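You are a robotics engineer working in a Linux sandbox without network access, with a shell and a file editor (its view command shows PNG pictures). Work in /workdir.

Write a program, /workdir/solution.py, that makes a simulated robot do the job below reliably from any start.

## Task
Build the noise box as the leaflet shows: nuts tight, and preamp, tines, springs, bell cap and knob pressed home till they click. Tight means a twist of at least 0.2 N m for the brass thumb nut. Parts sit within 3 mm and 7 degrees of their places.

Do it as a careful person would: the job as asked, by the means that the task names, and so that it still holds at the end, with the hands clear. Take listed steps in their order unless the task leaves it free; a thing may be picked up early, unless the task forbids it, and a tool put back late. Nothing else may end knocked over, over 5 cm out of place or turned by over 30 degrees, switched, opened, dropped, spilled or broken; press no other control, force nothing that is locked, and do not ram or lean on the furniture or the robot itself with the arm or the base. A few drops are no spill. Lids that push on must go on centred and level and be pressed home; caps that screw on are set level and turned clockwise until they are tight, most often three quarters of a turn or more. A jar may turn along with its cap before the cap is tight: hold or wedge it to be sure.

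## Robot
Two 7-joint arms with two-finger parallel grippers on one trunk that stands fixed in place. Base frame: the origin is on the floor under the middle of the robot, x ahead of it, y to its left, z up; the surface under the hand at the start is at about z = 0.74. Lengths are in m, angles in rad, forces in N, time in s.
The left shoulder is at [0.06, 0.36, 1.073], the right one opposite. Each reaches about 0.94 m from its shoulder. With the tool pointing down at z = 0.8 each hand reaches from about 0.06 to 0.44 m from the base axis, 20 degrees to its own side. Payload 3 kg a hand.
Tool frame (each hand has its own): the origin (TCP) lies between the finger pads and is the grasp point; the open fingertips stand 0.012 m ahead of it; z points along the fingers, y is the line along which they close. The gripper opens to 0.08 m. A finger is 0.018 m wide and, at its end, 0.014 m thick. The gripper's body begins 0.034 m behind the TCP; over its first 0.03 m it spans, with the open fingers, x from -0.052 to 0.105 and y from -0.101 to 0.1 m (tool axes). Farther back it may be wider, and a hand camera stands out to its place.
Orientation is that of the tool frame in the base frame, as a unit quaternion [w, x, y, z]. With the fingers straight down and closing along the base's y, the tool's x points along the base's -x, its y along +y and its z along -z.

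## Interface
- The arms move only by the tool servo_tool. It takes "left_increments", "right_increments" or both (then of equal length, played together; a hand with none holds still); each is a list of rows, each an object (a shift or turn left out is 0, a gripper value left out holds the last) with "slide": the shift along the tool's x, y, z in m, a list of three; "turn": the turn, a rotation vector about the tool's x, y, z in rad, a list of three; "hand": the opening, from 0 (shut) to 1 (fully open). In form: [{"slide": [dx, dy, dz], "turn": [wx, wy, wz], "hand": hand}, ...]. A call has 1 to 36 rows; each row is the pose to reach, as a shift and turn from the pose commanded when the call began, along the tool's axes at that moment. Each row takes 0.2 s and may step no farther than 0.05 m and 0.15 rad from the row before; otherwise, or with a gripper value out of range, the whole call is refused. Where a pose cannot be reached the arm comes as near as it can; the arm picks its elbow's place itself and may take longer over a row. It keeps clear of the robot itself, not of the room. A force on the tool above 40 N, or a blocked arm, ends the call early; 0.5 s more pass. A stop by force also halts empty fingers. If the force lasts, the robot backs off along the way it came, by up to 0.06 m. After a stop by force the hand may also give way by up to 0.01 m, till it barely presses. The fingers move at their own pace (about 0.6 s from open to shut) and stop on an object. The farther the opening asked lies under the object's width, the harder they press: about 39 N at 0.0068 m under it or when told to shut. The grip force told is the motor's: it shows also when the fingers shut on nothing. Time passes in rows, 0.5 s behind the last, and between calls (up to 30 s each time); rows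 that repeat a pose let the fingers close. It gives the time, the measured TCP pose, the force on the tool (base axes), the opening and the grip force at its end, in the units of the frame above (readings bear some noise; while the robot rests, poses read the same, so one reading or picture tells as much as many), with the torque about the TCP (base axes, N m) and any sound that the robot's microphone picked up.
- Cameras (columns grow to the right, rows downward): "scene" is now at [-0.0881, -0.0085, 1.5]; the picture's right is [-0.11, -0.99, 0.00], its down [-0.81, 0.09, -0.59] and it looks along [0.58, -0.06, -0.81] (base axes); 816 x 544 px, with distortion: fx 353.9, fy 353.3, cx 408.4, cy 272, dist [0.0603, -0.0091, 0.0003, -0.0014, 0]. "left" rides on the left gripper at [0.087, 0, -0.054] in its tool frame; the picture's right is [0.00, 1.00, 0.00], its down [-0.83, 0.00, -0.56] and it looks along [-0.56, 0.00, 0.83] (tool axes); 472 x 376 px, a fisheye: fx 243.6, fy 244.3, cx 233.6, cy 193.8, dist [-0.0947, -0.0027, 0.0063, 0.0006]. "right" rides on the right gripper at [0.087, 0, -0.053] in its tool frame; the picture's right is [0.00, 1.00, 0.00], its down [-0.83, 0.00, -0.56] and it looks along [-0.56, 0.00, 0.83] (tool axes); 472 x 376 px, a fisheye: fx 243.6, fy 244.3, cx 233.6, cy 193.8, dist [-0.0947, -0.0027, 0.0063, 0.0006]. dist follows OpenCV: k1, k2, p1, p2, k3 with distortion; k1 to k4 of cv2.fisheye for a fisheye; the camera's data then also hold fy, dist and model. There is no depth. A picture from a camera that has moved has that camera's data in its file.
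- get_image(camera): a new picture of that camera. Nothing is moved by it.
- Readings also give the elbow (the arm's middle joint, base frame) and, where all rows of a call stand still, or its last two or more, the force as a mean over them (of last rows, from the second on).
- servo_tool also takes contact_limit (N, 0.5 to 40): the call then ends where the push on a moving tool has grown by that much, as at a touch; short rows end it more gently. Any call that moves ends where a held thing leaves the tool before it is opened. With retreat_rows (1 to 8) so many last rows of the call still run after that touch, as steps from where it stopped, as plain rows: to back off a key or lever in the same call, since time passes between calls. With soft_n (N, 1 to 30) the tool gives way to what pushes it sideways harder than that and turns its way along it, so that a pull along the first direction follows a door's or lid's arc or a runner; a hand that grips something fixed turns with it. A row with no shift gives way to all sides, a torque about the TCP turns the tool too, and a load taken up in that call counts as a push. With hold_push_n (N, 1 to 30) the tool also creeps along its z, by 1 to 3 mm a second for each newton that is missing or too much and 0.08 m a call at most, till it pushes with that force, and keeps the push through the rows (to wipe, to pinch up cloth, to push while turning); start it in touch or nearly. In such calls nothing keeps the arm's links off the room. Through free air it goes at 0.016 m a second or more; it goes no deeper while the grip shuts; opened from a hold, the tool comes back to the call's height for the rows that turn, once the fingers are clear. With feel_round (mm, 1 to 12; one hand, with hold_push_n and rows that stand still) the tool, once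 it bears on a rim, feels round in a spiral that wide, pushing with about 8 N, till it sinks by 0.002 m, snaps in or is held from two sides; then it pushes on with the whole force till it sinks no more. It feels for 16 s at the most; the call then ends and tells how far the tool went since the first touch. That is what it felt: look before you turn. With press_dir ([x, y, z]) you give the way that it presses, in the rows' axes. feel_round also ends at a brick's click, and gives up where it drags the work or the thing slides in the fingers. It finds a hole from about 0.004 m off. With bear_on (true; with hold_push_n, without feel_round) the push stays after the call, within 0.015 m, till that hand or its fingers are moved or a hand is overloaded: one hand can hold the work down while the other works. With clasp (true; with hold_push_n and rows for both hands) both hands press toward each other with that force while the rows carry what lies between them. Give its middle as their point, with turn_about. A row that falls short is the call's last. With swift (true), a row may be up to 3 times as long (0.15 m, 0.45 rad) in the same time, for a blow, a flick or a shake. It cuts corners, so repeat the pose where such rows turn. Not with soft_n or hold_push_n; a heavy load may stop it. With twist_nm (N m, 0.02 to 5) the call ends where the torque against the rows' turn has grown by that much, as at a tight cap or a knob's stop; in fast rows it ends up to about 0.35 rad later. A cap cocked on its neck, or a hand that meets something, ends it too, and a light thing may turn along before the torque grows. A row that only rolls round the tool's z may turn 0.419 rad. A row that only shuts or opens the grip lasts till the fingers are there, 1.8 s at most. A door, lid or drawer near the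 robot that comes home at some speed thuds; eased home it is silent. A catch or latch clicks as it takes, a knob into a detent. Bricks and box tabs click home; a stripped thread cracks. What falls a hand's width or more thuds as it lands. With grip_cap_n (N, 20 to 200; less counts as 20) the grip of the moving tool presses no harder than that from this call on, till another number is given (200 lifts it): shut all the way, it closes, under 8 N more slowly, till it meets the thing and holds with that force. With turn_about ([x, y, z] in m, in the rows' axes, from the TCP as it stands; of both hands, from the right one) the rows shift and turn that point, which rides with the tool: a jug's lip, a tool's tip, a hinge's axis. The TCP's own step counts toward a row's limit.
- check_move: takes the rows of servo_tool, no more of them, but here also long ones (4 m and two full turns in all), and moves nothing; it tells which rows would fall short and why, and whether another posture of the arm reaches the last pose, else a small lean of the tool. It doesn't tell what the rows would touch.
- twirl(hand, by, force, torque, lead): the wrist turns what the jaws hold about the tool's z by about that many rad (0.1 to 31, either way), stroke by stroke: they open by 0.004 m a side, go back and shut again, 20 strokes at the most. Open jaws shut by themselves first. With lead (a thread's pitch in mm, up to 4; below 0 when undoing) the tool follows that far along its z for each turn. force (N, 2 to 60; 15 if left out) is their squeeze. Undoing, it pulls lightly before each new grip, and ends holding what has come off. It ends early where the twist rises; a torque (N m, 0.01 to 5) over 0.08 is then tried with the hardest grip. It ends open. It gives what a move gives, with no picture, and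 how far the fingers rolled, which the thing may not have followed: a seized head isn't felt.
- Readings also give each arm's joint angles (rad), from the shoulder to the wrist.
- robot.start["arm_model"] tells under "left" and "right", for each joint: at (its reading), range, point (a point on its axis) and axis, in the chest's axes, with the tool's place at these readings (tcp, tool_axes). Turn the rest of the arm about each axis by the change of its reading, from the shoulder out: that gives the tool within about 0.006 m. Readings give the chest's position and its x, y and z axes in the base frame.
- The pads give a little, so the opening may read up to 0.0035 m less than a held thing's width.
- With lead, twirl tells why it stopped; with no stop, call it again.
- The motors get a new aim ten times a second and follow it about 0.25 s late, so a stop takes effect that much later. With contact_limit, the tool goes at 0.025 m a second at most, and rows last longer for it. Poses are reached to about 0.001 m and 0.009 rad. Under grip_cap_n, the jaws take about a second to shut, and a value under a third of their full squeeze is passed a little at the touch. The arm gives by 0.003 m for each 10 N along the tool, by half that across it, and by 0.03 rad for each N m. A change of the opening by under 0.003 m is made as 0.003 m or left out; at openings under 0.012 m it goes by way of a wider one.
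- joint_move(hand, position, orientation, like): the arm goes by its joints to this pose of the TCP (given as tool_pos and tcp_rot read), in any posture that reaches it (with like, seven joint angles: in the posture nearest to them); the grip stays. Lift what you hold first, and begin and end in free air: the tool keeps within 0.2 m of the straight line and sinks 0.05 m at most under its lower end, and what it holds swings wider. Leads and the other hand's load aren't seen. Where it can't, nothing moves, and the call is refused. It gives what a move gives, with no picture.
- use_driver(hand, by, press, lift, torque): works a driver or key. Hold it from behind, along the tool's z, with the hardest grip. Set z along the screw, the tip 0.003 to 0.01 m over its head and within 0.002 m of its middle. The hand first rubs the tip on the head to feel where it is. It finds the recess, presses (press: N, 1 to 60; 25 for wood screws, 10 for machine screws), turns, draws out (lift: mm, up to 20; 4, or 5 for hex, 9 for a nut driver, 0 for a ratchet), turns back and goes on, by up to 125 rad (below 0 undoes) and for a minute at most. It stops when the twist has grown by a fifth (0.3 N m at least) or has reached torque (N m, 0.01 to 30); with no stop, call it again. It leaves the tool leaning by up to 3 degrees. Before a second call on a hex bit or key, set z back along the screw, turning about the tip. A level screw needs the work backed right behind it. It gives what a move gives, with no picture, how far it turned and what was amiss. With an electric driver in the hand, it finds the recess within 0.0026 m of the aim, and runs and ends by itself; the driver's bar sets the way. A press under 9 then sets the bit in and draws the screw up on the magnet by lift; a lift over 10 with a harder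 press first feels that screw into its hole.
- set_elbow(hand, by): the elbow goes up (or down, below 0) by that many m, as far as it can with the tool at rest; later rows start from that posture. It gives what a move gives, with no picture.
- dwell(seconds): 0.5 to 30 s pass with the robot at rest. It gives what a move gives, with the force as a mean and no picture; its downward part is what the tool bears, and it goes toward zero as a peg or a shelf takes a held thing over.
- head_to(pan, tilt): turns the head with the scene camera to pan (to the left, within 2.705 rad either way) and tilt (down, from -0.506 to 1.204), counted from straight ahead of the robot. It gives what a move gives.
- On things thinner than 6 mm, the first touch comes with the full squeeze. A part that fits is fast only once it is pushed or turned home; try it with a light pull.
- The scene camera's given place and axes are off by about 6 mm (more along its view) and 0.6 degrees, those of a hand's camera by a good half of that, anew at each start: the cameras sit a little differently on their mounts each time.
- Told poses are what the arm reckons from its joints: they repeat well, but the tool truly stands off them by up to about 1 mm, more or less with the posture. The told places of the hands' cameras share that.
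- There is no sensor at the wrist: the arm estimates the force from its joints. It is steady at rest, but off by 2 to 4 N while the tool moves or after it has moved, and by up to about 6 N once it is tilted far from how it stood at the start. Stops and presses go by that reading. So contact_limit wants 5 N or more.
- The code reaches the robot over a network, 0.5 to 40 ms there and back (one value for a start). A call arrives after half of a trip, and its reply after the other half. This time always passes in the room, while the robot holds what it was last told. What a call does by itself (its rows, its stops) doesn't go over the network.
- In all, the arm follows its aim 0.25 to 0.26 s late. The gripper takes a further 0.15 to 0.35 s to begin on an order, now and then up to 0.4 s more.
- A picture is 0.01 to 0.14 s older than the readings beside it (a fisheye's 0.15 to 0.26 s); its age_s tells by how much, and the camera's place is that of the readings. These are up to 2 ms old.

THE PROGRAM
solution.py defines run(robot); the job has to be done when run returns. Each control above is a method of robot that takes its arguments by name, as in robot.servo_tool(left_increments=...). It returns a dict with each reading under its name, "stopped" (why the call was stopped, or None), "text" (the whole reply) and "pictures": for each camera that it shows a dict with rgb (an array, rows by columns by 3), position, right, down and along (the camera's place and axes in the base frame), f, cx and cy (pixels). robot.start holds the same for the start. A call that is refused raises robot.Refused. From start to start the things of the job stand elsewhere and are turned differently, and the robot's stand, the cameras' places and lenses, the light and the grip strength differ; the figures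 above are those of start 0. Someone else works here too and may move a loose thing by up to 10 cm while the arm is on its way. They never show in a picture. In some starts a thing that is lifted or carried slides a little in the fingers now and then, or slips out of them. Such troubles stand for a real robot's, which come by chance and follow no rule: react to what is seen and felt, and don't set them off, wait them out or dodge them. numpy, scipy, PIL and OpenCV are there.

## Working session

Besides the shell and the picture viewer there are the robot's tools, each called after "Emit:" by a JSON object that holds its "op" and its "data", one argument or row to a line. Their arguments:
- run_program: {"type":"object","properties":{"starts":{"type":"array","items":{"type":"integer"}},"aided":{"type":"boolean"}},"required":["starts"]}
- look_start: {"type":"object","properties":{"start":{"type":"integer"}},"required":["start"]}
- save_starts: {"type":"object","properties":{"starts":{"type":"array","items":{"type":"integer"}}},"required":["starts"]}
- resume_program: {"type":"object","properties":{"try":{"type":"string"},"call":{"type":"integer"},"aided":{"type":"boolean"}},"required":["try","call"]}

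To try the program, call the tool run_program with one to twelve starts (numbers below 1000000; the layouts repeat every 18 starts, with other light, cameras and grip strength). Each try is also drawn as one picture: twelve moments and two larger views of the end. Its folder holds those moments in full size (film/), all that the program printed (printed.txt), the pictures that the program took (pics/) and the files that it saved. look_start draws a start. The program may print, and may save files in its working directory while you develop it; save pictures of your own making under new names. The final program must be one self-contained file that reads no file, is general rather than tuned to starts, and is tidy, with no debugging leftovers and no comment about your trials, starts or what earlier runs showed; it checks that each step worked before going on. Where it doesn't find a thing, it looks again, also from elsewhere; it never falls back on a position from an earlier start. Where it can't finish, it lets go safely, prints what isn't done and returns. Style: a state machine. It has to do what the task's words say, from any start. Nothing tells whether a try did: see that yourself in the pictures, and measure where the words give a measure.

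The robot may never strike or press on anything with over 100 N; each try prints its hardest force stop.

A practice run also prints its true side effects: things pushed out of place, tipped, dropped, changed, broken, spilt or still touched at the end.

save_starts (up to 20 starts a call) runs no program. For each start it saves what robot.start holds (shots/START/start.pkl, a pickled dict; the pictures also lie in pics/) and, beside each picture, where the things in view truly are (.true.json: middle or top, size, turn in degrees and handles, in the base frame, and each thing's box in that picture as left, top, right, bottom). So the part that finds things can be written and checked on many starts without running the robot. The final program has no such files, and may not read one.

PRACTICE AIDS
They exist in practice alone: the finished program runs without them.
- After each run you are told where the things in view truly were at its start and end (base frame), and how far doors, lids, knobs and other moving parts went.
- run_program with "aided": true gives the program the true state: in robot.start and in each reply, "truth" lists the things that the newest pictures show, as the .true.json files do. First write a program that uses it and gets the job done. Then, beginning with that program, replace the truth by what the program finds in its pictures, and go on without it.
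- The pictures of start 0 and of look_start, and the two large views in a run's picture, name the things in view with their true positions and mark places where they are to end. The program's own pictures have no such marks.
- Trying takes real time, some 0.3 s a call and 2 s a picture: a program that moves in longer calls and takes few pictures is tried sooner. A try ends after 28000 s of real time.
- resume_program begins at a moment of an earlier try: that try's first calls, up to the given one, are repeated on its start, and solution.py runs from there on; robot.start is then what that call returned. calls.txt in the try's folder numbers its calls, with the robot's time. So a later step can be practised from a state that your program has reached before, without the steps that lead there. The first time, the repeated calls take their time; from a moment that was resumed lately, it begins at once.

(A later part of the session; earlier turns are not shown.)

Emit:
{"op": "run_program", "data": {
  "starts": [306,307,308,309,310,311,312,313,314,315,316,317]
}}

```text
start 306: the program ran to its end; ended at 1393 s after 867 calls; force stops 0; side effects: none; picture: runs/027_start306/film.png
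truly, at the start (base frame, m): teal microphone puck middle [0.29, 0.179, 0.761], turned 25.0 degrees; block battery middle [0.318, 0.125, 0.757], turned -5.0 degrees; soundboard middle [0.526, 0.152, 0.776], turned 161.0 degrees; copper bell middle [0.376, -0.413, 0.758], turned 14.0 degrees; green preamp block middle [0.28, -0.034, 0.758], turned 116.0 degrees; brass thumb nut middle [0.285, -0.204, 0.756], turned -92.0 degrees; brass thumb nut middle [0.622, -0.058, 0.747], turned 118.0 degrees; brass thumb nut middle [0.289, -0.411, 0.756], turned 64.0 degrees; brass thumb nut middle [0.312, -0.364, 0.756], turned -102.0 degrees; coil spring middle [0.633, -0.252, 0.75], turned 131.0 degrees; coil spring middle [0.465, -0.383, 0.778], turned -89.0 degrees; coil spring middle [0.465, -0.441, 0.778], turned -89.0 degrees; red tine middle [0.547, -0.43, 0.809], turned -95.0 degrees; orange tine middle [0.547, -0.31, 0.804], turned -92.0 degrees; yellow tine middle [0.547, -0.51, 0.799], turned -89.0 degrees; green tine middle [0.547, -0.35, 0.794], turned -94.0 degrees
truly, at the end (base frame, m): soundboard middle [0.48, -0.141, 0.81], turned -89.0 degrees; copper bell middle [0.441, -0.1, 0.813], turned -143.0 degrees; brass thumb nut middle [0.53, -0.036, 0.802], turned -113.0 degrees; brass thumb nut middle [0.424, -0.039, 0.802], turned 148.0 degrees; brass thumb nut middle [0.429, -0.245, 0.802], turned 32.0 degrees; brass thumb nut middle [0.535, -0.242, 0.802], turned -105.0 degrees; coil spring middle [0.527, -0.092, 0.827], turned 101.0 degrees; coil spring middle [0.529, -0.188, 0.827], turned -52.0 degrees; coil spring middle [0.528, -0.14, 0.827], turned -39.0 degrees; red tine middle [0.489, -0.076, 0.855], turned -91.0 degrees; orange tine middle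 [0.489, -0.102, 0.85], turned -24.0 degrees; yellow tine middle [0.49, -0.128, 0.845], turned 9.0 degrees; green tine middle [0.49, -0.154, 0.84], turned -32.0 degrees; blue tine middle [0.491, -0.18, 0.835], turned -82.0 degrees; purple tine middle [0.491, -0.206, 0.83], turned -90.0 degrees; white bell cap middle [0.441, -0.1, 0.832], turned -99.0 degrees
The noise box is built.

start 307: the program ran to its end; ended at 1491 s after 948 calls; force stops 0; side effects: none; picture: runs/027_start307/film.png
truly, at the start (base frame, m): teal microphone puck middle [0.444, -0.166, 0.761], turned 106.0 degrees; block battery middle [0.541, 0.089, 0.757], turned -6.0 degrees; soundboard middle [0.65, 0.078, 0.778], turned -91.0 degrees; copper bell middle [0.452, -0.43, 0.758], turned -37.0 degrees; green preamp block middle [0.428, -0.036, 0.758], turned -59.0 degrees; brass thumb nut middle [0.466, 0.196, 0.756], turned 162.0 degrees; brass thumb nut middle [0.791, -0.118, 0.747], turned 35.0 degrees; brass thumb nut middle [0.418, 0.071, 0.752], turned -163.0 degrees; brass thumb nut middle [0.754, -0.355, 0.749], turned -159.0 degrees; coil spring middle [0.72, -0.633, 0.749], turned 101.0 degrees; coil spring middle [0.615, -0.433, 0.778], turned -89.0 degrees; coil spring middle [0.615, -0.491, 0.778], turned -89.0 degrees; red tine middle [0.697, -0.48, 0.809], turned -95.0 degrees; orange tine middle [0.697, -0.36, 0.804], turned -92.0 degrees; yellow tine middle [0.697, -0.56, 0.799], turned -89.0 degrees; green tine middle [0.697, -0.4, 0.794], turned -94.0 degrees
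truly, at the end (base frame, m): soundboard middle [0.63, -0.192, 0.81], turned -89.0 degrees; copper bell middle [0.591, -0.151, 0.813], turned -146.0 degrees; brass thumb nut middle [0.578, -0.295, 0.802], turned 73.0 degrees; brass thumb nut middle [0.575, -0.089, 0.802], turned 51.0 degrees; brass thumb nut middle [0.681, -0.088, 0.802], turned -70.0 degrees; brass thumb nut middle [0.684, -0.294, 0.802], turned 93.0 degrees; coil spring middle [0.677, -0.144, 0.827], turned 176.0 degrees; coil spring middle [0.678, -0.24, 0.827], turned -67.0 degrees; coil spring middle [0.678, -0.192, 0.827], turned -63.0 degrees; red tine middle [0.639, -0.127, 0.856], turned -105.0 degrees; orange tine middle [0.639, -0.153, 0.85], turned -26.0 degrees; yellow tine middle [0.639, -0.179, 0.845], turned -2.0 degrees; green tine middle [0.64, -0.205, 0.84], turned -13.0 degrees; blue tine middle [0.64, -0.231, 0.835], turned -81.0 degrees; purple tine middle [0.64, -0.257, 0.83], turned -64.0 degrees; white bell cap middle [0.591, -0.151, 0.832], turned -4.0 degrees
battery, carry: stopped (right hand): the held thing left the tool; the commanded pose is now the measured one
battery, recover: it slipped out of the fingers
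soundboard, carry: stopped (left hand): the held thing left the tool; the commanded pose is now the measured one
soundboard, recover: it slipped out of the fingers
The noise box is built.

start 308: the program ran to its end; ended at 1586 s after 1021 calls; force stops 0; side effects: none; picture: runs/027_start308/film.png
truly, at the start (base frame, m): teal microphone puck middle [0.4, 0.088, 0.761], turned -93.0 degrees; block battery middle [0.468, 0.294, 0.757], turned -30.0 degrees; soundboard middle [0.612, 0.232, 0.778], turned 107.0 degrees; copper bell middle [0.389, -0.288, 0.758], turned -121.0 degrees; green preamp block middle [0.396, -0.094, 0.758], turned 30.0 degrees; brass thumb nut middle [0.382, -0.017, 0.756], turned 86.0 degrees; brass thumb nut middle [0.363, -0.158, 0.752], turned 89.0 degrees; brass thumb nut middle [0.728, -0.257, 0.747], turned 146.0 degrees; brass thumb nut middle [0.454, -0.394, 0.756], turned -12.0 degrees; coil spring middle [0.656, -0.522, 0.749], turned -106.0 degrees; coil spring middle [0.565, -0.333, 0.778], turned -89.0 degrees; coil spring middle [0.565, -0.391, 0.778], turned -89.0 degrees; red tine middle [0.647, -0.38, 0.809], turned -95.0 degrees; orange tine middle [0.647, -0.26, 0.804], turned -92.0 degrees; yellow tine middle [0.647, -0.46, 0.799], turned -89.0 degrees; green tine middle [0.647, -0.3, 0.794], turned -94.0 degrees
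truly, at the end (base frame, m): soundboard middle [0.581, -0.092, 0.81], turned -90.0 degrees; copper bell middle [0.543, -0.05, 0.813], turned 61.0 degrees; brass thumb nut middle [0.528, -0.195, 0.802], turned 58.0 degrees; brass thumb nut middle [0.634, 0.011, 0.802], turned -84.0 degrees; brass thumb nut middle [0.528, 0.011, 0.802], turned -166.0 degrees; brass thumb nut middle [0.634, -0.195, 0.802], turned 21.0 degrees; coil spring middle [0.629, -0.044, 0.827], turned 25.0 degrees; coil spring middle [0.629, -0.092, 0.827], turned -48.0 degrees; coil spring middle [0.629, -0.14, 0.827], turned -43.0 degrees; red tine middle [0.591, -0.027, 0.856], turned -87.0 degrees; orange tine middle [0.591, -0.053, 0.851], turned -34.0 degrees; yellow tine middle [0.591, -0.079, 0.845], turned -74.0 degrees; green tine middle [0.591, -0.105, 0.84], turned -32.0 degrees; blue tine middle [0.591, -0.131, 0.836], turned -84.0 degrees; purple tine middle [0.591, -0.157, 0.831], turned -30.0 degrees; white bell cap middle [0.543, -0.05, 0.832], turned 3.0 degrees
The noise box is built.

start 309: the program ran to its end; ended at 2010 s after 1006 calls; force stops 0; side effects: none; picture: runs/027_start309/film.png
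truly, at the start (base frame, m): teal microphone puck middle [0.446, 0.256, 0.761], turned -173.0 degrees; block battery middle [0.433, 0.202, 0.757], turned -171.0 degrees; soundboard middle [0.635, 0.201, 0.778], turned -117.0 degrees; copper bell middle [0.73, -0.214, 0.749], turned 41.0 degrees; green preamp block middle [0.382, 0.045, 0.758], turned 83.0 degrees; brass thumb nut middle [0.366, -0.078, 0.751], turned 150.0 degrees; brass thumb nut middle [0.461, -0.332, 0.756], turned -22.0 degrees; brass thumb nut middle [0.364, -0.234, 0.749], turned 43.0 degrees; brass thumb nut middle [0.366, -0.309, 0.749], turned -20.0 degrees; coil spring middle [0.474, -0.525, 0.759], turned -24.0 degrees; coil spring middle [0.565, -0.383, 0.778], turned -89.0 degrees; coil spring middle [0.565, -0.441, 0.778], turned -89.0 degrees; red tine middle [0.647, -0.43, 0.809], turned -95.0 degrees; orange tine middle [0.647, -0.31, 0.804], turned -92.0 degrees; yellow tine middle [0.647, -0.51, 0.799], turned -89.0 degrees; green tine middle [0.647, -0.35, 0.794], turned -94.0 degrees
truly, at the end (base frame, m): soundboard middle [0.579, -0.143, 0.81], turned -89.0 degrees; copper bell middle [0.54, -0.101, 0.813], turned -23.0 degrees; brass thumb nut middle [0.634, -0.244, 0.802], turned -112.0 degrees; brass thumb nut middle [0.524, -0.04, 0.802], turned 29.0 degrees; brass thumb nut middle [0.63, -0.038, 0.802], turned 101.0 degrees; brass thumb nut middle [0.528, -0.246, 0.802], turned 60.0 degrees; coil spring middle [0.629, -0.19, 0.827], turned 79.0 degrees; coil spring middle [0.626, -0.094, 0.827], turned -39.0 degrees; coil spring middle [0.627, -0.142, 0.827], turned -38.0 degrees; red tine middle [0.588, -0.078, 0.855], turned -88.0 degrees; orange tine middle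 [0.589, -0.104, 0.85], turned -38.0 degrees; yellow tine middle [0.589, -0.13, 0.845], turned -79.0 degrees; green tine middle [0.59, -0.155, 0.84], turned -35.0 degrees; blue tine middle [0.59, -0.182, 0.835], turned -86.0 degrees; purple tine middle [0.591, -0.208, 0.83], turned -85.0 degrees; white bell cap middle [0.541, -0.102, 0.832], turned -97.0 degrees
thumb nut, locate: it found no way there; nothing moved
spring, pick: it has moved
spring, locate: it is not where it was
spring, set_down: stopped (right hand): the held thing left the tool; the commanded pose is now the measured one
spring, recover: it slipped out of the fingers
spring, search: it is nowhere in sight
The noise box is built.

start 310: the program ran to its end; ended at 1423 s after 904 calls; force stops 0; side effects: none; picture: runs/027_start310/film.png
truly, at the start (base frame, m): teal microphone puck middle [0.462, -0.092, 0.757], turned 180.0 degrees; block battery middle [0.495, 0.092, 0.757], turned 176.0 degrees; soundboard middle [0.7, 0.078, 0.778], turned -91.0 degrees; copper bell middle [0.516, -0.55, 0.758], turned 137.0 degrees; green preamp block middle [0.57, 0.174, 0.758], turned 113.0 degrees; brass thumb nut middle [0.815, -0.237, 0.747], turned -176.0 degrees; brass thumb nut middle [0.583, 0.063, 0.756], turned 67.0 degrees; brass thumb nut middle [0.492, -0.257, 0.756], turned -157.0 degrees; brass thumb nut middle [0.813, -0.424, 0.747], turned 162.0 degrees; coil spring middle [0.442, -0.497, 0.749], turned 75.0 degrees; coil spring middle [0.665, -0.433, 0.778], turned -89.0 degrees; coil spring middle [0.665, -0.491, 0.778], turned -89.0 degrees; red tine middle [0.747, -0.48, 0.809], turned -95.0 degrees; orange tine middle [0.747, -0.36, 0.804], turned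 -92.0 degrees; yellow tine middle [0.747, -0.56, 0.799], turned -89.0 degrees; green tine middle [0.747, -0.4, 0.794], turned -94.0 degrees
truly, at the end (base frame, m): soundboard middle [0.68, -0.192, 0.81], turned -90.0 degrees; copper bell middle [0.641, -0.151, 0.813], turned 137.0 degrees; brass thumb nut middle [0.627, -0.088, 0.802], turned 83.0 degrees; brass thumb nut middle [0.627, -0.294, 0.802], turned -22.0 degrees; brass thumb nut middle [0.733, -0.088, 0.802], turned -134.0 degrees; brass thumb nut middle [0.733, -0.294, 0.802], turned 46.0 degrees; coil spring middle [0.728, -0.24, 0.827], turned -115.0 degrees; coil spring middle [0.728, -0.144, 0.827], turned -43.0 degrees; coil spring middle [0.728, -0.192, 0.827], turned -37.0 degrees; red tine middle [0.69, -0.127, 0.855], turned -90.0 degrees; orange tine middle [0.69, -0.153, 0.85], turned -14.0 degrees; yellow tine middle [0.69, -0.179, 0.845], turned -3.0 degrees; green tine middle [0.69, -0.205, 0.84], turned -98.0 degrees; blue tine middle [0.69, -0.231, 0.836], turned -2.0 degrees; purple tine middle [0.69, -0.257, 0.83], turned -35.0 degrees; white bell cap middle [0.642, -0.15, 0.832], turned -70.0 degrees
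The noise box is built.

start 311: the program ran to its end; ended at 1325 s after 842 calls; force stops 0; side effects: none; picture: runs/027_start311/film.png
truly, at the start (base frame, m): teal microphone puck middle [0.253, 0.199, 0.752], turned 91.0 degrees; block battery middle [0.314, 0.241, 0.757], turned 67.0 degrees; soundboard middle [0.483, 0.266, 0.778], turned 67.0 degrees; copper bell middle [0.293, -0.467, 0.758], turned 130.0 degrees; green preamp block middle [0.27, -0.036, 0.757], turned -62.0 degrees; brass thumb nut middle [0.441, -0.281, 0.756], turned 72.0 degrees; brass thumb nut middle [0.25, -0.325, 0.747], turned 150.0 degrees; brass thumb nut middle [0.298, -0.379, 0.756], turned -5.0 degrees; brass thumb nut middle [0.265, -0.117, 0.749], turned 23.0 degrees; coil spring middle [0.294, -0.196, 0.759], turned 17.0 degrees; coil spring middle [0.465, -0.333, 0.778], turned -89.0 degrees; coil spring middle [0.465, -0.391, 0.778], turned -89.0 degrees; red tine middle [0.547, -0.38, 0.809], turned -95.0 degrees; orange tine middle [0.547, -0.26, 0.804], turned -92.0 degrees; yellow tine middle [0.547, -0.46, 0.799], turned -89.0 degrees; green tine middle [0.547, -0.3, 0.794], turned -94.0 degrees
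truly, at the end (base frame, m): soundboard middle [0.479, -0.089, 0.81], turned -89.0 degrees; copper bell middle [0.44, -0.046, 0.813], turned -160.0 degrees; brass thumb nut middle [0.425, 0.014, 0.802], turned 122.0 degrees; brass thumb nut middle [0.531, 0.015, 0.802], turned -158.0 degrees; brass thumb nut middle [0.534, -0.191, 0.802], turned -10.0 degrees; brass thumb nut middle [0.428, -0.192, 0.802], turned -45.0 degrees; coil spring middle [0.527, -0.136, 0.827], turned -75.0 degrees; coil spring middle [0.527, -0.088, 0.827], turned -47.0 degrees; coil spring middle [0.527, -0.04, 0.827], turned -23.0 degrees; red tine middle [0.488, -0.024, 0.855], turned -17.0 degrees; orange tine middle [0.489, -0.05, 0.85], turned -34.0 degrees; yellow tine middle [0.489, -0.076, 0.845], turned -84.0 degrees; green tine middle [0.489, -0.102, 0.84], turned -36.0 degrees; blue tine middle [0.489, -0.128, 0.835], turned -71.0 degrees; purple tine middle [0.49, -0.154, 0.83], turned -25.0 degrees; white bell cap middle [0.441, -0.047, 0.832], turned 71.0 degrees
bell, pick: it found no way there; nothing moved
The noise box is built.

start 312: the program ran to its end; ended at 1421 s after 889 calls; force stops 0; side effects: none; picture: runs/027_start312/film.png
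truly, at the start (base frame, m): teal microphone puck middle [0.349, 0.128, 0.761], turned 127.0 degrees; block battery middle [0.314, 0.015, 0.754], turned 80.0 degrees; soundboard middle [0.6, 0.229, 0.777], turned 14.0 degrees; copper bell middle [0.426, -0.427, 0.758], turned -109.0 degrees; green preamp block middle [0.358, 0.225, 0.758], turned -17.0 degrees; brass thumb nut middle [0.712, 0.028, 0.747], turned 128.0 degrees; brass thumb nut middle [0.495, -0.284, 0.756], turned 137.0 degrees; brass thumb nut middle [0.327, -0.089, 0.756], turned 104.0 degrees; brass thumb nut middle [0.354, -0.316, 0.756], turned 45.0 degrees; coil spring middle [0.659, -0.033, 0.755], turned 37.0 degrees; coil spring middle [0.515, -0.333, 0.778], turned -89.0 degrees; coil spring middle [0.515, -0.391, 0.778], turned -89.0 degrees; red tine middle [0.597, -0.38, 0.809], turned -95.0 degrees; orange tine middle [0.597, -0.26, 0.804], turned -92.0 degrees; yellow tine middle [0.597, -0.46, 0.799], turned -89.0 degrees; green tine middle [0.597, -0.3, 0.794], turned -94.0 degrees
truly, at the end (base frame, m): soundboard middle [0.53, -0.09, 0.81], turned -90.0 degrees; copper bell middle [0.491, -0.048, 0.813], turned 128.0 degrees; brass thumb nut middle [0.475, 0.013, 0.802], turned 179.0 degrees; brass thumb nut middle [0.583, -0.192, 0.802], turned -157.0 degrees; brass thumb nut middle [0.581, 0.014, 0.802], turned 129.0 degrees; brass thumb nut middle [0.477, -0.193, 0.802], turned 20.0 degrees; coil spring middle [0.578, -0.041, 0.827], turned -161.0 degrees; coil spring middle [0.578, -0.089, 0.827], turned -51.0 degrees; coil spring middle [0.579, -0.137, 0.827], turned -37.0 degrees; red tine middle [0.54, -0.025, 0.856], turned -92.0 degrees; orange tine middle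 [0.54, -0.051, 0.851], turned -34.0 degrees; yellow tine middle [0.54, -0.077, 0.846], turned -85.0 degrees; green tine middle [0.54, -0.103, 0.84], turned -14.0 degrees; blue tine middle [0.541, -0.129, 0.835], turned -88.0 degrees; purple tine middle [0.541, -0.155, 0.83], turned -28.0 degrees; white bell cap middle [0.492, -0.048, 0.832], turned -99.0 degrees
The noise box is built.

start 313: the program ran to its end; ended at 1499 s after 957 calls; force stops 0; side effects: none; picture: runs/027_start313/film.png
truly, at the start (base frame, m): teal microphone puck middle [0.355, 0.261, 0.752], turned -28.0 degrees; block battery middle [0.395, 0.032, 0.757], turned 16.0 degrees; soundboard middle [0.625, 0.252, 0.778], turned -152.0 degrees; copper bell middle [0.471, -0.51, 0.754], turned 51.0 degrees; green preamp block middle [0.433, 0.291, 0.758], turned 8.0 degrees; brass thumb nut middle [0.363, 0.159, 0.749], turned -121.0 degrees; brass thumb nut middle [0.35, -0.036, 0.747], turned 12.0 degrees; brass thumb nut middle [0.416, -0.035, 0.756], turned 51.0 degrees; brass thumb nut middle [0.378, 0.099, 0.756], turned -34.0 degrees; coil spring middle [0.69, -0.505, 0.749], turned -79.0 degrees; coil spring middle [0.565, -0.333, 0.778], turned -89.0 degrees; coil spring middle [0.565, -0.391, 0.778], turned -89.0 degrees; red tine middle [0.647, -0.38, 0.809], turned -95.0 degrees; orange tine middle [0.647, -0.26, 0.804], turned -92.0 degrees; yellow tine middle [0.647, -0.46, 0.799], turned -89.0 degrees; green tine middle [0.647, -0.3, 0.794], turned -94.0 degrees
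truly, at the end (base frame, m): soundboard middle [0.58, -0.092, 0.81], turned -89.0 degrees; copper bell middle [0.541, -0.051, 0.813], turned 131.0 degrees; brass thumb nut middle [0.527, -0.195, 0.802], turned 89.0 degrees; brass thumb nut middle [0.631, 0.012, 0.802], turned 59.0 degrees; brass thumb nut middle [0.525, 0.011, 0.802], turned 59.0 degrees; brass thumb nut middle [0.633, -0.194, 0.802], turned -57.0 degrees; coil spring middle [0.627, -0.044, 0.827], turned 150.0 degrees; coil spring middle [0.628, -0.092, 0.827], turned -45.0 degrees; coil spring middle [0.628, -0.14, 0.827], turned -46.0 degrees; red tine middle [0.589, -0.027, 0.855], turned -94.0 degrees; orange tine middle [0.589, -0.053, 0.851], turned -34.0 degrees; yellow tine middle [0.59, -0.079, 0.845], turned -79.0 degrees; green tine middle [0.59, -0.105, 0.84], turned -25.0 degrees; blue tine middle [0.59, -0.131, 0.836], turned -84.0 degrees; purple tine middle [0.591, -0.157, 0.83], turned -29.0 degrees; white bell cap middle [0.541, -0.051, 0.832], turned 149.0 degrees
battery, pick: the fingers missed it
battery, locate: it is not where it was
The noise box is built.

start 314: the program ran to its end; ended at 1443 s after 909 calls; force stops 0; side effects: none; picture: runs/027_start314/film.png
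truly, at the start (base frame, m): teal microphone puck middle [0.361, -0.22, 0.757], turned 171.0 degrees; block battery middle [0.412, 0.3, 0.757], turned -145.0 degrees; soundboard middle [0.6, 0.178, 0.778], turned -91.0 degrees; copper bell middle [0.408, -0.294, 0.758], turned 96.0 degrees; green preamp block middle [0.394, 0.156, 0.758], turned 16.0 degrees; brass thumb nut middle [0.39, -0.131, 0.756], turned 92.0 degrees; brass thumb nut middle [0.349, -0.035, 0.747], turned 158.0 degrees; brass thumb nut middle [0.704, -0.181, 0.749], turned 42.0 degrees; brass thumb nut middle [0.353, 0.082, 0.747], turned -99.0 degrees; coil spring middle [0.758, -0.15, 0.749], turned 159.0 degrees; coil spring middle [0.565, -0.333, 0.778], turned -89.0 degrees; coil spring middle [0.565, -0.391, 0.778], turned -89.0 degrees; red tine middle [0.647, -0.38, 0.809], turned -95.0 degrees; orange tine middle [0.647, -0.26, 0.804], turned -92.0 degrees; yellow tine middle [0.647, -0.46, 0.799], turned -89.0 degrees; green tine middle [0.647, -0.3, 0.794], turned -94.0 degrees
truly, at the end (base frame, m): soundboard middle [0.581, -0.09, 0.81], turned -88.0 degrees; copper bell middle [0.541, -0.049, 0.813], turned -56.0 degrees; brass thumb nut middle [0.636, -0.193, 0.802], turned 38.0 degrees; brass thumb nut middle [0.631, 0.013, 0.802], turned -152.0 degrees; brass thumb nut middle [0.525, 0.01, 0.802], turned -61.0 degrees; brass thumb nut middle [0.53, -0.196, 0.802], turned 152.0 degrees; coil spring middle [0.627, -0.041, 0.827], turned 166.0 degrees; coil spring middle [0.629, -0.089, 0.827], turned -46.0 degrees; coil spring middle [0.63, -0.137, 0.827], turned -46.0 degrees; red tine middle [0.589, -0.025, 0.856], turned -89.0 degrees; orange tine middle [0.59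, -0.051, 0.85], turned -37.0 degrees; yellow tine middle [0.59, -0.077, 0.846], turned -92.0 degrees; green tine middle [0.591, -0.103, 0.84], turned -21.0 degrees; blue tine middle [0.592, -0.129, 0.835], turned -89.0 degrees; purple tine middle [0.593, -0.155, 0.83], turned -28.0 degrees; white bell cap middle [0.542, -0.049, 0.832], turned 52.0 degrees
The noise box is built.

start 315: the program ran to its end; ended at 1511 s after 958 calls; force stops 0; side effects: none; picture: runs/027_start315/film.png
truly, at the start (base frame, m): teal microphone puck middle [0.501, 0.286, 0.761], turned -164.0 degrees; block battery middle [0.518, 0.223, 0.757], turned 98.0 degrees; soundboard middle [0.682, 0.251, 0.778], turned 155.0 degrees; copper bell middle [0.417, -0.005, 0.756], turned 145.0 degrees; green preamp block middle [0.412, 0.265, 0.755], turned -124.0 degrees; brass thumb nut middle [0.408, 0.214, 0.747], turned -2.0 degrees; brass thumb nut middle [0.437, 0.127, 0.756], turned -38.0 degrees; brass thumb nut middle [0.407, 0.055, 0.747], turned -89.0 degrees; brass thumb nut middle [0.411, -0.224, 0.752], turned -93.0 degrees; coil spring middle [0.778, -0.501, 0.75], turned 74.0 degrees; coil spring middle [0.615, -0.333, 0.778], turned -89.0 degrees; coil spring middle [0.615, -0.391, 0.778], turned -89.0 degrees; red tine middle [0.697, -0.38, 0.809], turned -95.0 degrees; orange tine middle [0.697, -0.26, 0.804], turned -92.0 degrees; yellow tine middle [0.697, -0.46, 0.799], turned -89.0 degrees; green tine middle [0.697, -0.3, 0.794], turned -94.0 degrees
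truly, at the end (base frame, m): soundboard middle [0.63, -0.092, 0.81], turned -89.0 degrees; copper bell middle [0.591, -0.051, 0.813], turned -76.0 degrees; brass thumb nut middle [0.685, -0.193, 0.802], turned -115.0 degrees; brass thumb nut middle [0.575, 0.011, 0.802], turned -83.0 degrees; brass thumb nut middle [0.681, 0.013, 0.802], turned -160.0 degrees; brass thumb nut middle [0.579, -0.195, 0.802], turned 32.0 degrees; coil spring middle [0.677, -0.043, 0.827], turned 3.0 degrees; coil spring middle [0.68, -0.139, 0.827], turned -62.0 degrees; coil spring middle [0.678, -0.091, 0.827], turned -33.0 degrees; red tine middle [0.639, -0.026, 0.856], turned -90.0 degrees; orange tine middle [0.64, -0.053, 0.85], turned -31.0 degrees; yellow tine middle [0.64, -0.078, 0.846], turned -76.0 degrees; green tine middle [0.641, -0.104, 0.841], turned -23.0 degrees; blue tine middle [0.641, -0.131, 0.835], turned -80.0 degrees; purple tine middle [0.642, -0.156, 0.831], turned -44.0 degrees; white bell cap middle [0.591, -0.051, 0.832], turned 159.0 degrees
The noise box is built.

start 316: the program ran to its end; ended at 1845 s after 1176 calls; force stops 0; side effects: none; picture: runs/027_start316/film.png
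truly, at the start (base frame, m): teal microphone puck middle [0.437, -0.221, 0.761], turned -41.0 degrees; block battery middle [0.418, -0.105, 0.756], turned -28.0 degrees; soundboard middle [0.679, 0.206, 0.778], turned 67.0 degrees; copper bell middle [0.418, -0.407, 0.756], turned 122.0 degrees; green preamp block middle [0.409, 0.151, 0.755], turned 104.0 degrees; brass thumb nut middle [0.493, -0.053, 0.756], turned -91.0 degrees; brass thumb nut middle [0.408, -0.161, 0.747], turned -96.0 degrees; brass thumb nut middle [0.431, -0.03, 0.756], turned 174.0 degrees; brass thumb nut middle [0.414, -0.293, 0.749], turned -55.0 degrees; coil spring middle [0.789, -0.074, 0.749], turned -38.0 degrees; coil spring middle [0.615, -0.383, 0.778], turned -89.0 degrees; coil spring middle [0.615, -0.441, 0.778], turned -89.0 degrees; red tine middle [0.697, -0.43, 0.809], turned -95.0 degrees; orange tine middle [0.697, -0.31, 0.804], turned -92.0 degrees; yellow tine middle [0.697, -0.51, 0.799], turned -89.0 degrees; green tine middle [0.697, -0.35, 0.794], turned -94.0 degrees
truly, at the end (base frame, m): soundboard middle [0.632, -0.14, 0.81], turned -90.0 degrees; copper bell middle [0.417, -0.407, 0.756], turned 123.0 degrees; brass thumb nut middle [0.577, -0.037, 0.802], turned -84.0 degrees; brass thumb nut middle [0.683, -0.036, 0.802], turned -60.0 degrees; brass thumb nut middle [0.685, -0.242, 0.802], turned 94.0 degrees; brass thumb nut middle [0.579, -0.243, 0.802], turned -23.0 degrees; coil spring middle [0.68, -0.092, 0.827], turned -163.0 degrees; coil spring middle [0.68, -0.14, 0.827], turned -48.0 degrees; coil spring middle [0.68, -0.188, 0.827], turned -93.0 degrees; red tine middle [0.641, -0.075, 0.855], turned -28.0 degrees; orange tine middle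 [0.642, -0.101, 0.85], turned -29.0 degrees; yellow tine middle [0.642, -0.127, 0.845], turned -69.0 degrees; green tine middle [0.642, -0.153, 0.84], turned -19.0 degrees; blue tine middle [0.642, -0.179, 0.835], turned -68.0 degrees; purple tine middle [0.698, -0.39, 0.784], turned -78.0 degrees; white bell cap middle [0.576, -0.608, 0.749], turned 130.0 degrees
spring, carry: stopped (right hand): the held thing left the tool; the commanded pose is now the measured one
spring, recover: it slipped out of the fingers
purple tine, insert: it does not go in
purple tine, insert: it does not go in
purple tine, insert: it does not go in
purple tine, insert: it does not go in
purple tine, insert: it does not go in
purple tine, insert: it does not go in
purple tine, insert: it does not go in
purple tine, insert: it does not go in
purple tine, insert: it does not go in
purple tine, insert: it does not go in
purple tine, insert: it does not go in
purple tine, insert: it does not go in
purple tine, insert: it does not go in
purple tine, insert: it does not go in
purple tine, insert: it does not go in
purple tine, insert: it does not go in
purple tine, insert: it does not go in
purple tine, insert: it does not go in
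purple tine, insert: it does not go in
purple tine, insert: it does not go in
purple tine, insert: it does not go in
purple tine, insert: it does not go in
purple tine, insert: it does not go in
Not done: purple tine, bell, knob, bell cap

start 317: the program ran to its end; ended at 1399 s after 878 calls; force stops 0; side effects: none; picture: runs/027_start317/film.png
truly, at the start (base frame, m): teal microphone puck middle [0.459, 0.204, 0.756], turned 153.0 degrees; block battery middle [0.54, 0.177, 0.757], turned 164.0 degrees; soundboard middle [0.732, 0.223, 0.778], turned 93.0 degrees; copper bell middle [0.586, -0.499, 0.756], turned -147.0 degrees; green preamp block middle [0.521, 0.297, 0.758], turned -9.0 degrees; brass thumb nut middle [0.496, -0.018, 0.756], turned 24.0 degrees; brass thumb nut middle [0.824, -0.19, 0.747], turned 98.0 degrees; brass thumb nut middle [0.456, 0.083, 0.747], turned -36.0 degrees; brass thumb nut middle [0.468, -0.315, 0.751], turned 120.0 degrees; coil spring middle [0.482, -0.461, 0.758], turned 57.0 degrees; coil spring middle [0.665, -0.333, 0.778], turned -89.0 degrees; coil spring middle [0.665, -0.391, 0.778], turned -89.0 degrees; red tine middle [0.747, -0.38, 0.809], turned -95.0 degrees; orange tine middle [0.747, -0.26, 0.804], turned -92.0 degrees; yellow tine middle [0.747, -0.46, 0.799], turned -89.0 degrees; green tine middle [0.747, -0.3, 0.794], turned -94.0 degrees
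truly, at the end (base frame, m): soundboard middle [0.68, -0.09, 0.81], turned -90.0 degrees; copper bell middle [0.641, -0.049, 0.813], turned -59.0 degrees; brass thumb nut middle [0.733, -0.193, 0.802], turned 26.0 degrees; brass thumb nut middle [0.625, 0.013, 0.802], turned 13.0 degrees; brass thumb nut middle [0.731, 0.013, 0.802], turned -132.0 degrees; brass thumb nut middle [0.627, -0.193, 0.802], turned -46.0 degrees; coil spring middle [0.728, -0.138, 0.827], turned 142.0 degrees; coil spring middle [0.727, -0.042, 0.827], turned -35.0 degrees; coil spring middle [0.728, -0.09, 0.827], turned -42.0 degrees; red tine middle [0.689, -0.025, 0.855], turned -91.0 degrees; orange tine middle [0.689, -0.051, 0.85], turned -35.0 degrees; yellow tine middle [0.69, -0.077, 0.845], turned -88.0 degrees; green tine middle [0.69, -0.103, 0.84], turned -23.0 degrees; blue tine middle [0.69, -0.129, 0.835], turned -87.0 degrees; purple tine middle [0.69, -0.155, 0.83], turned -27.0 degrees; white bell cap middle [0.641, -0.049, 0.832], turned -135.0 degrees
The noise box is built.
```

```bash
cd /workdir; ls runs/027_start316 runs/027_start316/film; ls runs/027_start316/pics | wc -l; head -5 runs/027_start316/calls.txt; sed -n 800,900p runs/027_start316/calls.txt | cut -c1-220
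```

```text
runs/027_start316:
calls.txt
film
film.png
pics
printed.txt
solution.py

runs/027_start316/film:
00_0s.png
01_56s.png
02_94s.png
03_196s.png
04_306s.png
05_426s.png
06_650s.png
07_849s.png
08_1045s.png
09_1291s.png
10_1507s.png
11_1845s.png
334
1 2.1 s joint_move
2 4.4 s joint_move
3 5.5 s dwell
4 5.5 s get_image
5 8.9 s joint_move
800 1298.1 s servo_tool
801 1299.0 s servo_tool
802 1300.4 s servo_tool
803 1302.0 s servo_tool
804 1303.0 s servo_tool
805 1304.2 s joint_move
806 1305.2 s dwell
807 1305.3 s get_image
808 1309.0 s joint_move
809 1310.1 s dwell
810 1310.1 s get_image
811 1315.6 s joint_move
812 1316.3 s servo_tool
813 1317.4 s dwell
814 1317.4 s get_image
815 1318.3 s servo_tool
816 1320.1 s servo_tool
817 1321.2 s servo_tool
818 1322.6 s servo_tool
819 1323.6 s servo_tool
820 1325.7 s joint_move
821 1326.8 s servo_tool
822 1327.8 s dwell
823 1327.9 s get_image
824 1329.2 s servo_tool
825 1330.3 s dwell
826 1330.3 s get_image
827 1331.7 s servo_tool
828 1332.5 s servo_tool
829 1333.7 s servo_tool
830 1334.7 s dwell
831 1334.7 s get_image
832 1335.8 s servo_tool
833 1336.6 s servo_tool
834 1337.4 s servo_tool
835 1338.9 s servo_tool
836 1356.1 s servo_tool
837 1356.8 s servo_tool
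838 1357.9 s dwell
839 1357.9 s get_image
840 1359.1 s servo_tool
841 1359.8 s servo_tool
842 1360.5 s servo_tool
843 1362.1 s servo_tool
844 1363.1 s dwell
845 1363.2 s get_image
846 1364.2 s servo_tool
847 1365.0 s servo_tool
848 1365.7 s servo_tool
849 1367.2 s servo_tool
850 1384.4 s servo_tool
851 1385.1 s servo_tool
852 1386.2 s dwell
853 1386.2 s get_image
854 1387.5 s servo_tool
855 1389.2 s servo_tool
856 1390.2 s servo_tool
857 1391.2 s joint_move
858 1392.1 s servo_tool
859 1393.2 s dwell
860 1393.2 s get_image
861 1394.7 s servo_tool
862 1395.4 s servo_tool
863 1397.0 s servo_tool
864 1398.0 s dwell
865 1398.0 s get_image
866 1399.1 s servo_tool
867 1400.9 s servo_tool
868 1401.8 s servo_tool
869 1402.6 s joint_move
870 1403.5 s servo_tool
871 1404.5 s dwell
872 1404.6 s get_image
873 1406.1 s servo_tool
874 1406.9 s servo_tool
875 1408.5 s servo_tool
876 1425.6 s servo_tool
877 1426.3 s servo_tool
878 1427.4 s dwell
879 1427.4 s get_image
880 1428.5 s servo_tool
881 1430.0 s servo_tool
882 1430.9 s servo_tool
883 1431.7 s joint_move
884 1432.6 s servo_tool
885 1433.7 s dwell
886 1433.7 s get_image
887 1435.2 s servo_tool
888 1436.0 s servo_tool
889 1437.5 s servo_tool
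890 1438.6 s dwell
891 1438.6 s get_image
892 1439.7 s servo_tool
893 1441.2 s servo_tool
894 1442.2 s servo_tool
895 1443.1 s joint_move
896 1444.1 s servo_tool
897 1445.1 s dwell
898 1445.2 s get_image
899 1446.7 s servo_tool
900 1447.6 s servo_tool
```

View /workdir/runs/027_start316/film.png

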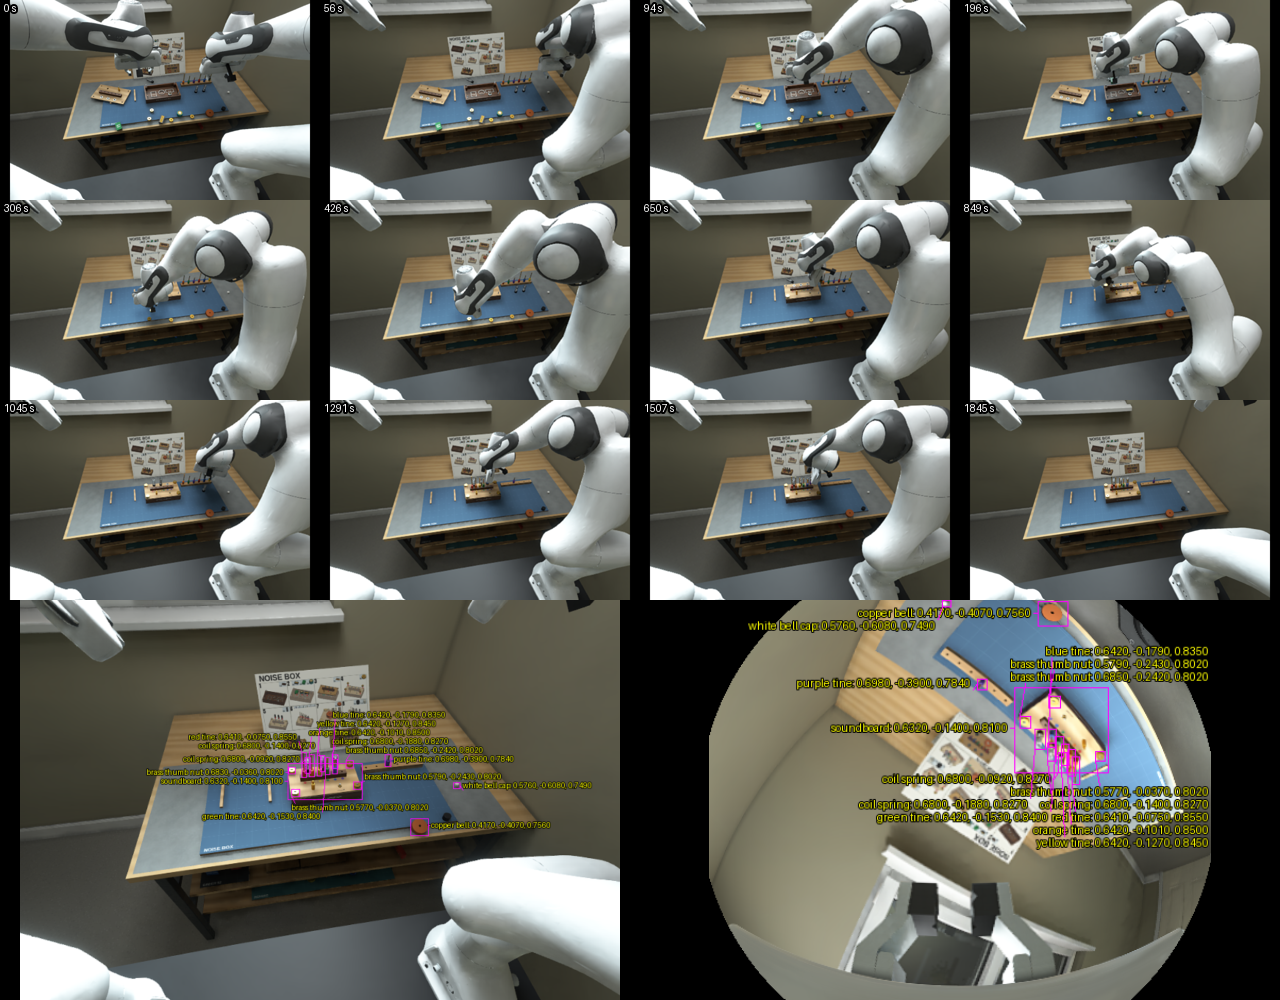

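```bash
cd /workdir; ls runs/027_start316/pics | grep png | tr '\n' ' ' | cut -c1-3000; cat runs/027_start316/pics/$(ls runs/027_start316/pics | grep json | tail -1)
```

```text
000_left.png 000_right.png 000_scene.png 005_left.png 008_left.png 012_left.png 015_left.png 019_left.png 022_left.png 026_left.png 030_left.png 035_left.png 038_left.png 042_left.png 045_left.png 050_right.png 054_right.png 057_right.png 061_right.png 064_right.png 068_right.png 071_right.png 075_right.png 079_right.png 083_right.png 089_right.png 094_right.png 098_right.png 1003_right.png 1010_right.png 1017_right.png 101_right.png 1024_right.png 1029_right.png 1036_right.png 1044_right.png 1051_right.png 1056_right.png 1063_right.png 106_right.png 1070_right.png 1077_right.png 1093_right.png 1110_right.png 1126_right.png 1142_right.png 1158_right.png 116_right.png 1174_right.png 1191_right.png 1207_right.png 1223_right.png 124_right.png 129_right.png 135_left.png 142_right.png 151_right.png 163_right.png 166_right.png 171_right.png 181_right.png 188_right.png 193_left.png 196_left.png 200_left.png 205_left.png 215_left.png 223_left.png 227_left.png 231_right.png 236_right.png 245_right.png 248_right.png 254_right.png 263_right.png 268_right.png 297_right.png 302_right.png 306_left.png 311_right.png 321_right.png 328_right.png 333_right.png 427_right.png 431_right.png 434_right.png 438_right.png 447_right.png 454_right.png 458_right.png 486_right.png 489_right.png 492_right.png 496_right.png 506_right.png 513_right.png 517_right.png 547_right.png 550_right.png 553_right.png 558_right.png 572_right.png 576_left.png 582_right.png 600_right.png 604_left.png 607_left.png 610_left.png 614_right.png 617_right.png 621_right.png 630_right.png 642_right.png 645_right.png 650_right.png 659_right.png 670_right.png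 674_right.png 678_right.png 689_right.png 692_right.png 696_right.png 701_right.png 706_right.png 716_right.png 726_right.png 729_right.png 733_right.png 742_right.png 753_right.png 756_right.png 761_right.png 770_right.png 781_right.png 784_right.png 788_right.png 797_right.png 809_right.png 812_right.png 816_right.png 825_right.png 836_right.png 839_right.png 843_right.png 853_right.png 864_right.png 867_right.png 871_right.png 880_right.png 883_right.png 888_right.png 896_right.png 903_right.png 911_right.png 918_right.png 923_right.png 930_right.png 937_right.png 945_right.png 950_right.png 957_right.png 964_right.png 971_right.png 976_right.png 983_right.png 991_right.png 998_right.png 
{"position": [0.618, -0.3029, 0.9199], "right": [-0.9747, 0.2236, -0.0099], "down": [0.1309, 0.6054, 0.7851], "along": [0.1815, 0.7639, -0.6193], "f": 243.6, "cx": 233.6, "cy": 193.8, "fy": 244.3, "dist": [-0.0947, -0.0027, 0.0063, 0.0006], "model": "fisheye", "age_s": 0.169}
```

```bash
cd /workdir; python - <<'E'
import cv2,numpy as np
ims=[]
for n in (825,843,853,864,867,871,880,883,888,896,1077,1223):
    im=cv2.imread(f'runs/027_start316/pics/{n}_right.png'); c=cv2.resize(im[130:290,153:313],None,fx=2.6,fy=2.6,interpolation=cv2.INTER_CUBIC)[::-1,::-1].copy()
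    cv2.putText(c,str(n),(5,20),0,0.7,(0,255,255),2); ims.append(c)
cv2.imwrite('tmp/a.png',np.vstack([np.hstack(ims[k:k+4]) for k in (0,4,8)]))
E
for n in 825 843 853 864 867 871 880 883 888 896 1077 1223; do echo $n $(cut -c1-160 runs/027_start316/pics/${n}_right.json); done
```

```text
825 {"position": [0.6195, -0.2454, 0.9409], "right": [-0.9734, 0.229, -0.0028], "down": [0.1625, 0.6995, 0.6959], "along": [0.1614, 0.677, -0.7181], "f": 243.6, "cx
843 {"position": [0.6505, -0.5521, 0.9066], "right": [-0.8665, 0.4992, -0.002], "down": [0.3563, 0.6213, 0.6978], "along": [0.3496, 0.604, -0.7163], "f": 243.6, "cx
853 {"position": [0.6206, -0.2719, 0.9305], "right": [-0.9768, 0.2141, 0.0], "down": [0.1531, 0.6983, 0.6993], "along": [0.1498, 0.683, -0.7149], "f": 243.6, "cx":
864 {"position": [0.6527, -0.4664, 0.9391], "right": [-0.8651, 0.5016, 0.0004], "down": [0.4148, 0.715, 0.5628], "along": [0.282, 0.487, -0.8266], "f": 243.6, "cx":
867 {"position": [0.6527, -0.3118, 0.939], "right": [0.8652, 0.5015, 0.0005], "down": [0.4133, -0.7137, 0.5655], "along": [0.284, -0.489, -0.8248], "f": 243.6, "cx"
871 {"position": [0.6027, -0.3891, 0.8968], "right": [0.0005, 1.0, -0.002], "down": [0.7158, 0.0011, 0.6983], "along": [0.6983, -0.0017, -0.7158], "f": 243.6, "cx":
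880 {"position": [0.6044, -0.292, 0.9217], "right": [-0.9207, 0.3903, -0.0031], "down": [0.2782, 0.6616, 0.6964], "along": [0.2739, 0.6403, -0.7176], "f": 243.6, "c
883 {"position": [0.6025, -0.2986, 0.9182], "right": [-0.9213, 0.3888, -0.0008], "down": [0.2377, 0.565, 0.7901], "along": [0.3076, 0.7278, -0.613], "f": 243.6, "cx
888 {"position": [0.6018, -0.2981, 0.9118], "right": [-0.9213, 0.3888, 0.0], "down": [0.2383, 0.5648, 0.7901], "along": [0.3072, 0.728, -0.613], "f": 243.6, "cx": 2
896 {"position": [0.6023, -0.296, 0.909], "right": [-0.9203, 0.3912, -0.0074], "down": [0.2331, 0.5633, 0.7927], "along": [0.3142, 0.7278, -0.6095], "f": 243.6, "cx
1077 {"position": [0.6008, -0.2982, 0.9189], "right": [-0.9205, 0.3908, -0.0033], "down": [0.2399, 0.5718, 0.7845], "along": [0.3084, 0.7214, -0.6201], "f": 243.6, "
1223 {"position": [0.6024, -0.2989, 0.9176], "right": [-0.9206, 0.3905, 0.0081], "down": [0.2496, 0.5725, 0.781], "along": [0.3004, 0.7209, -0.6244], "f": 243.6, "cx
```

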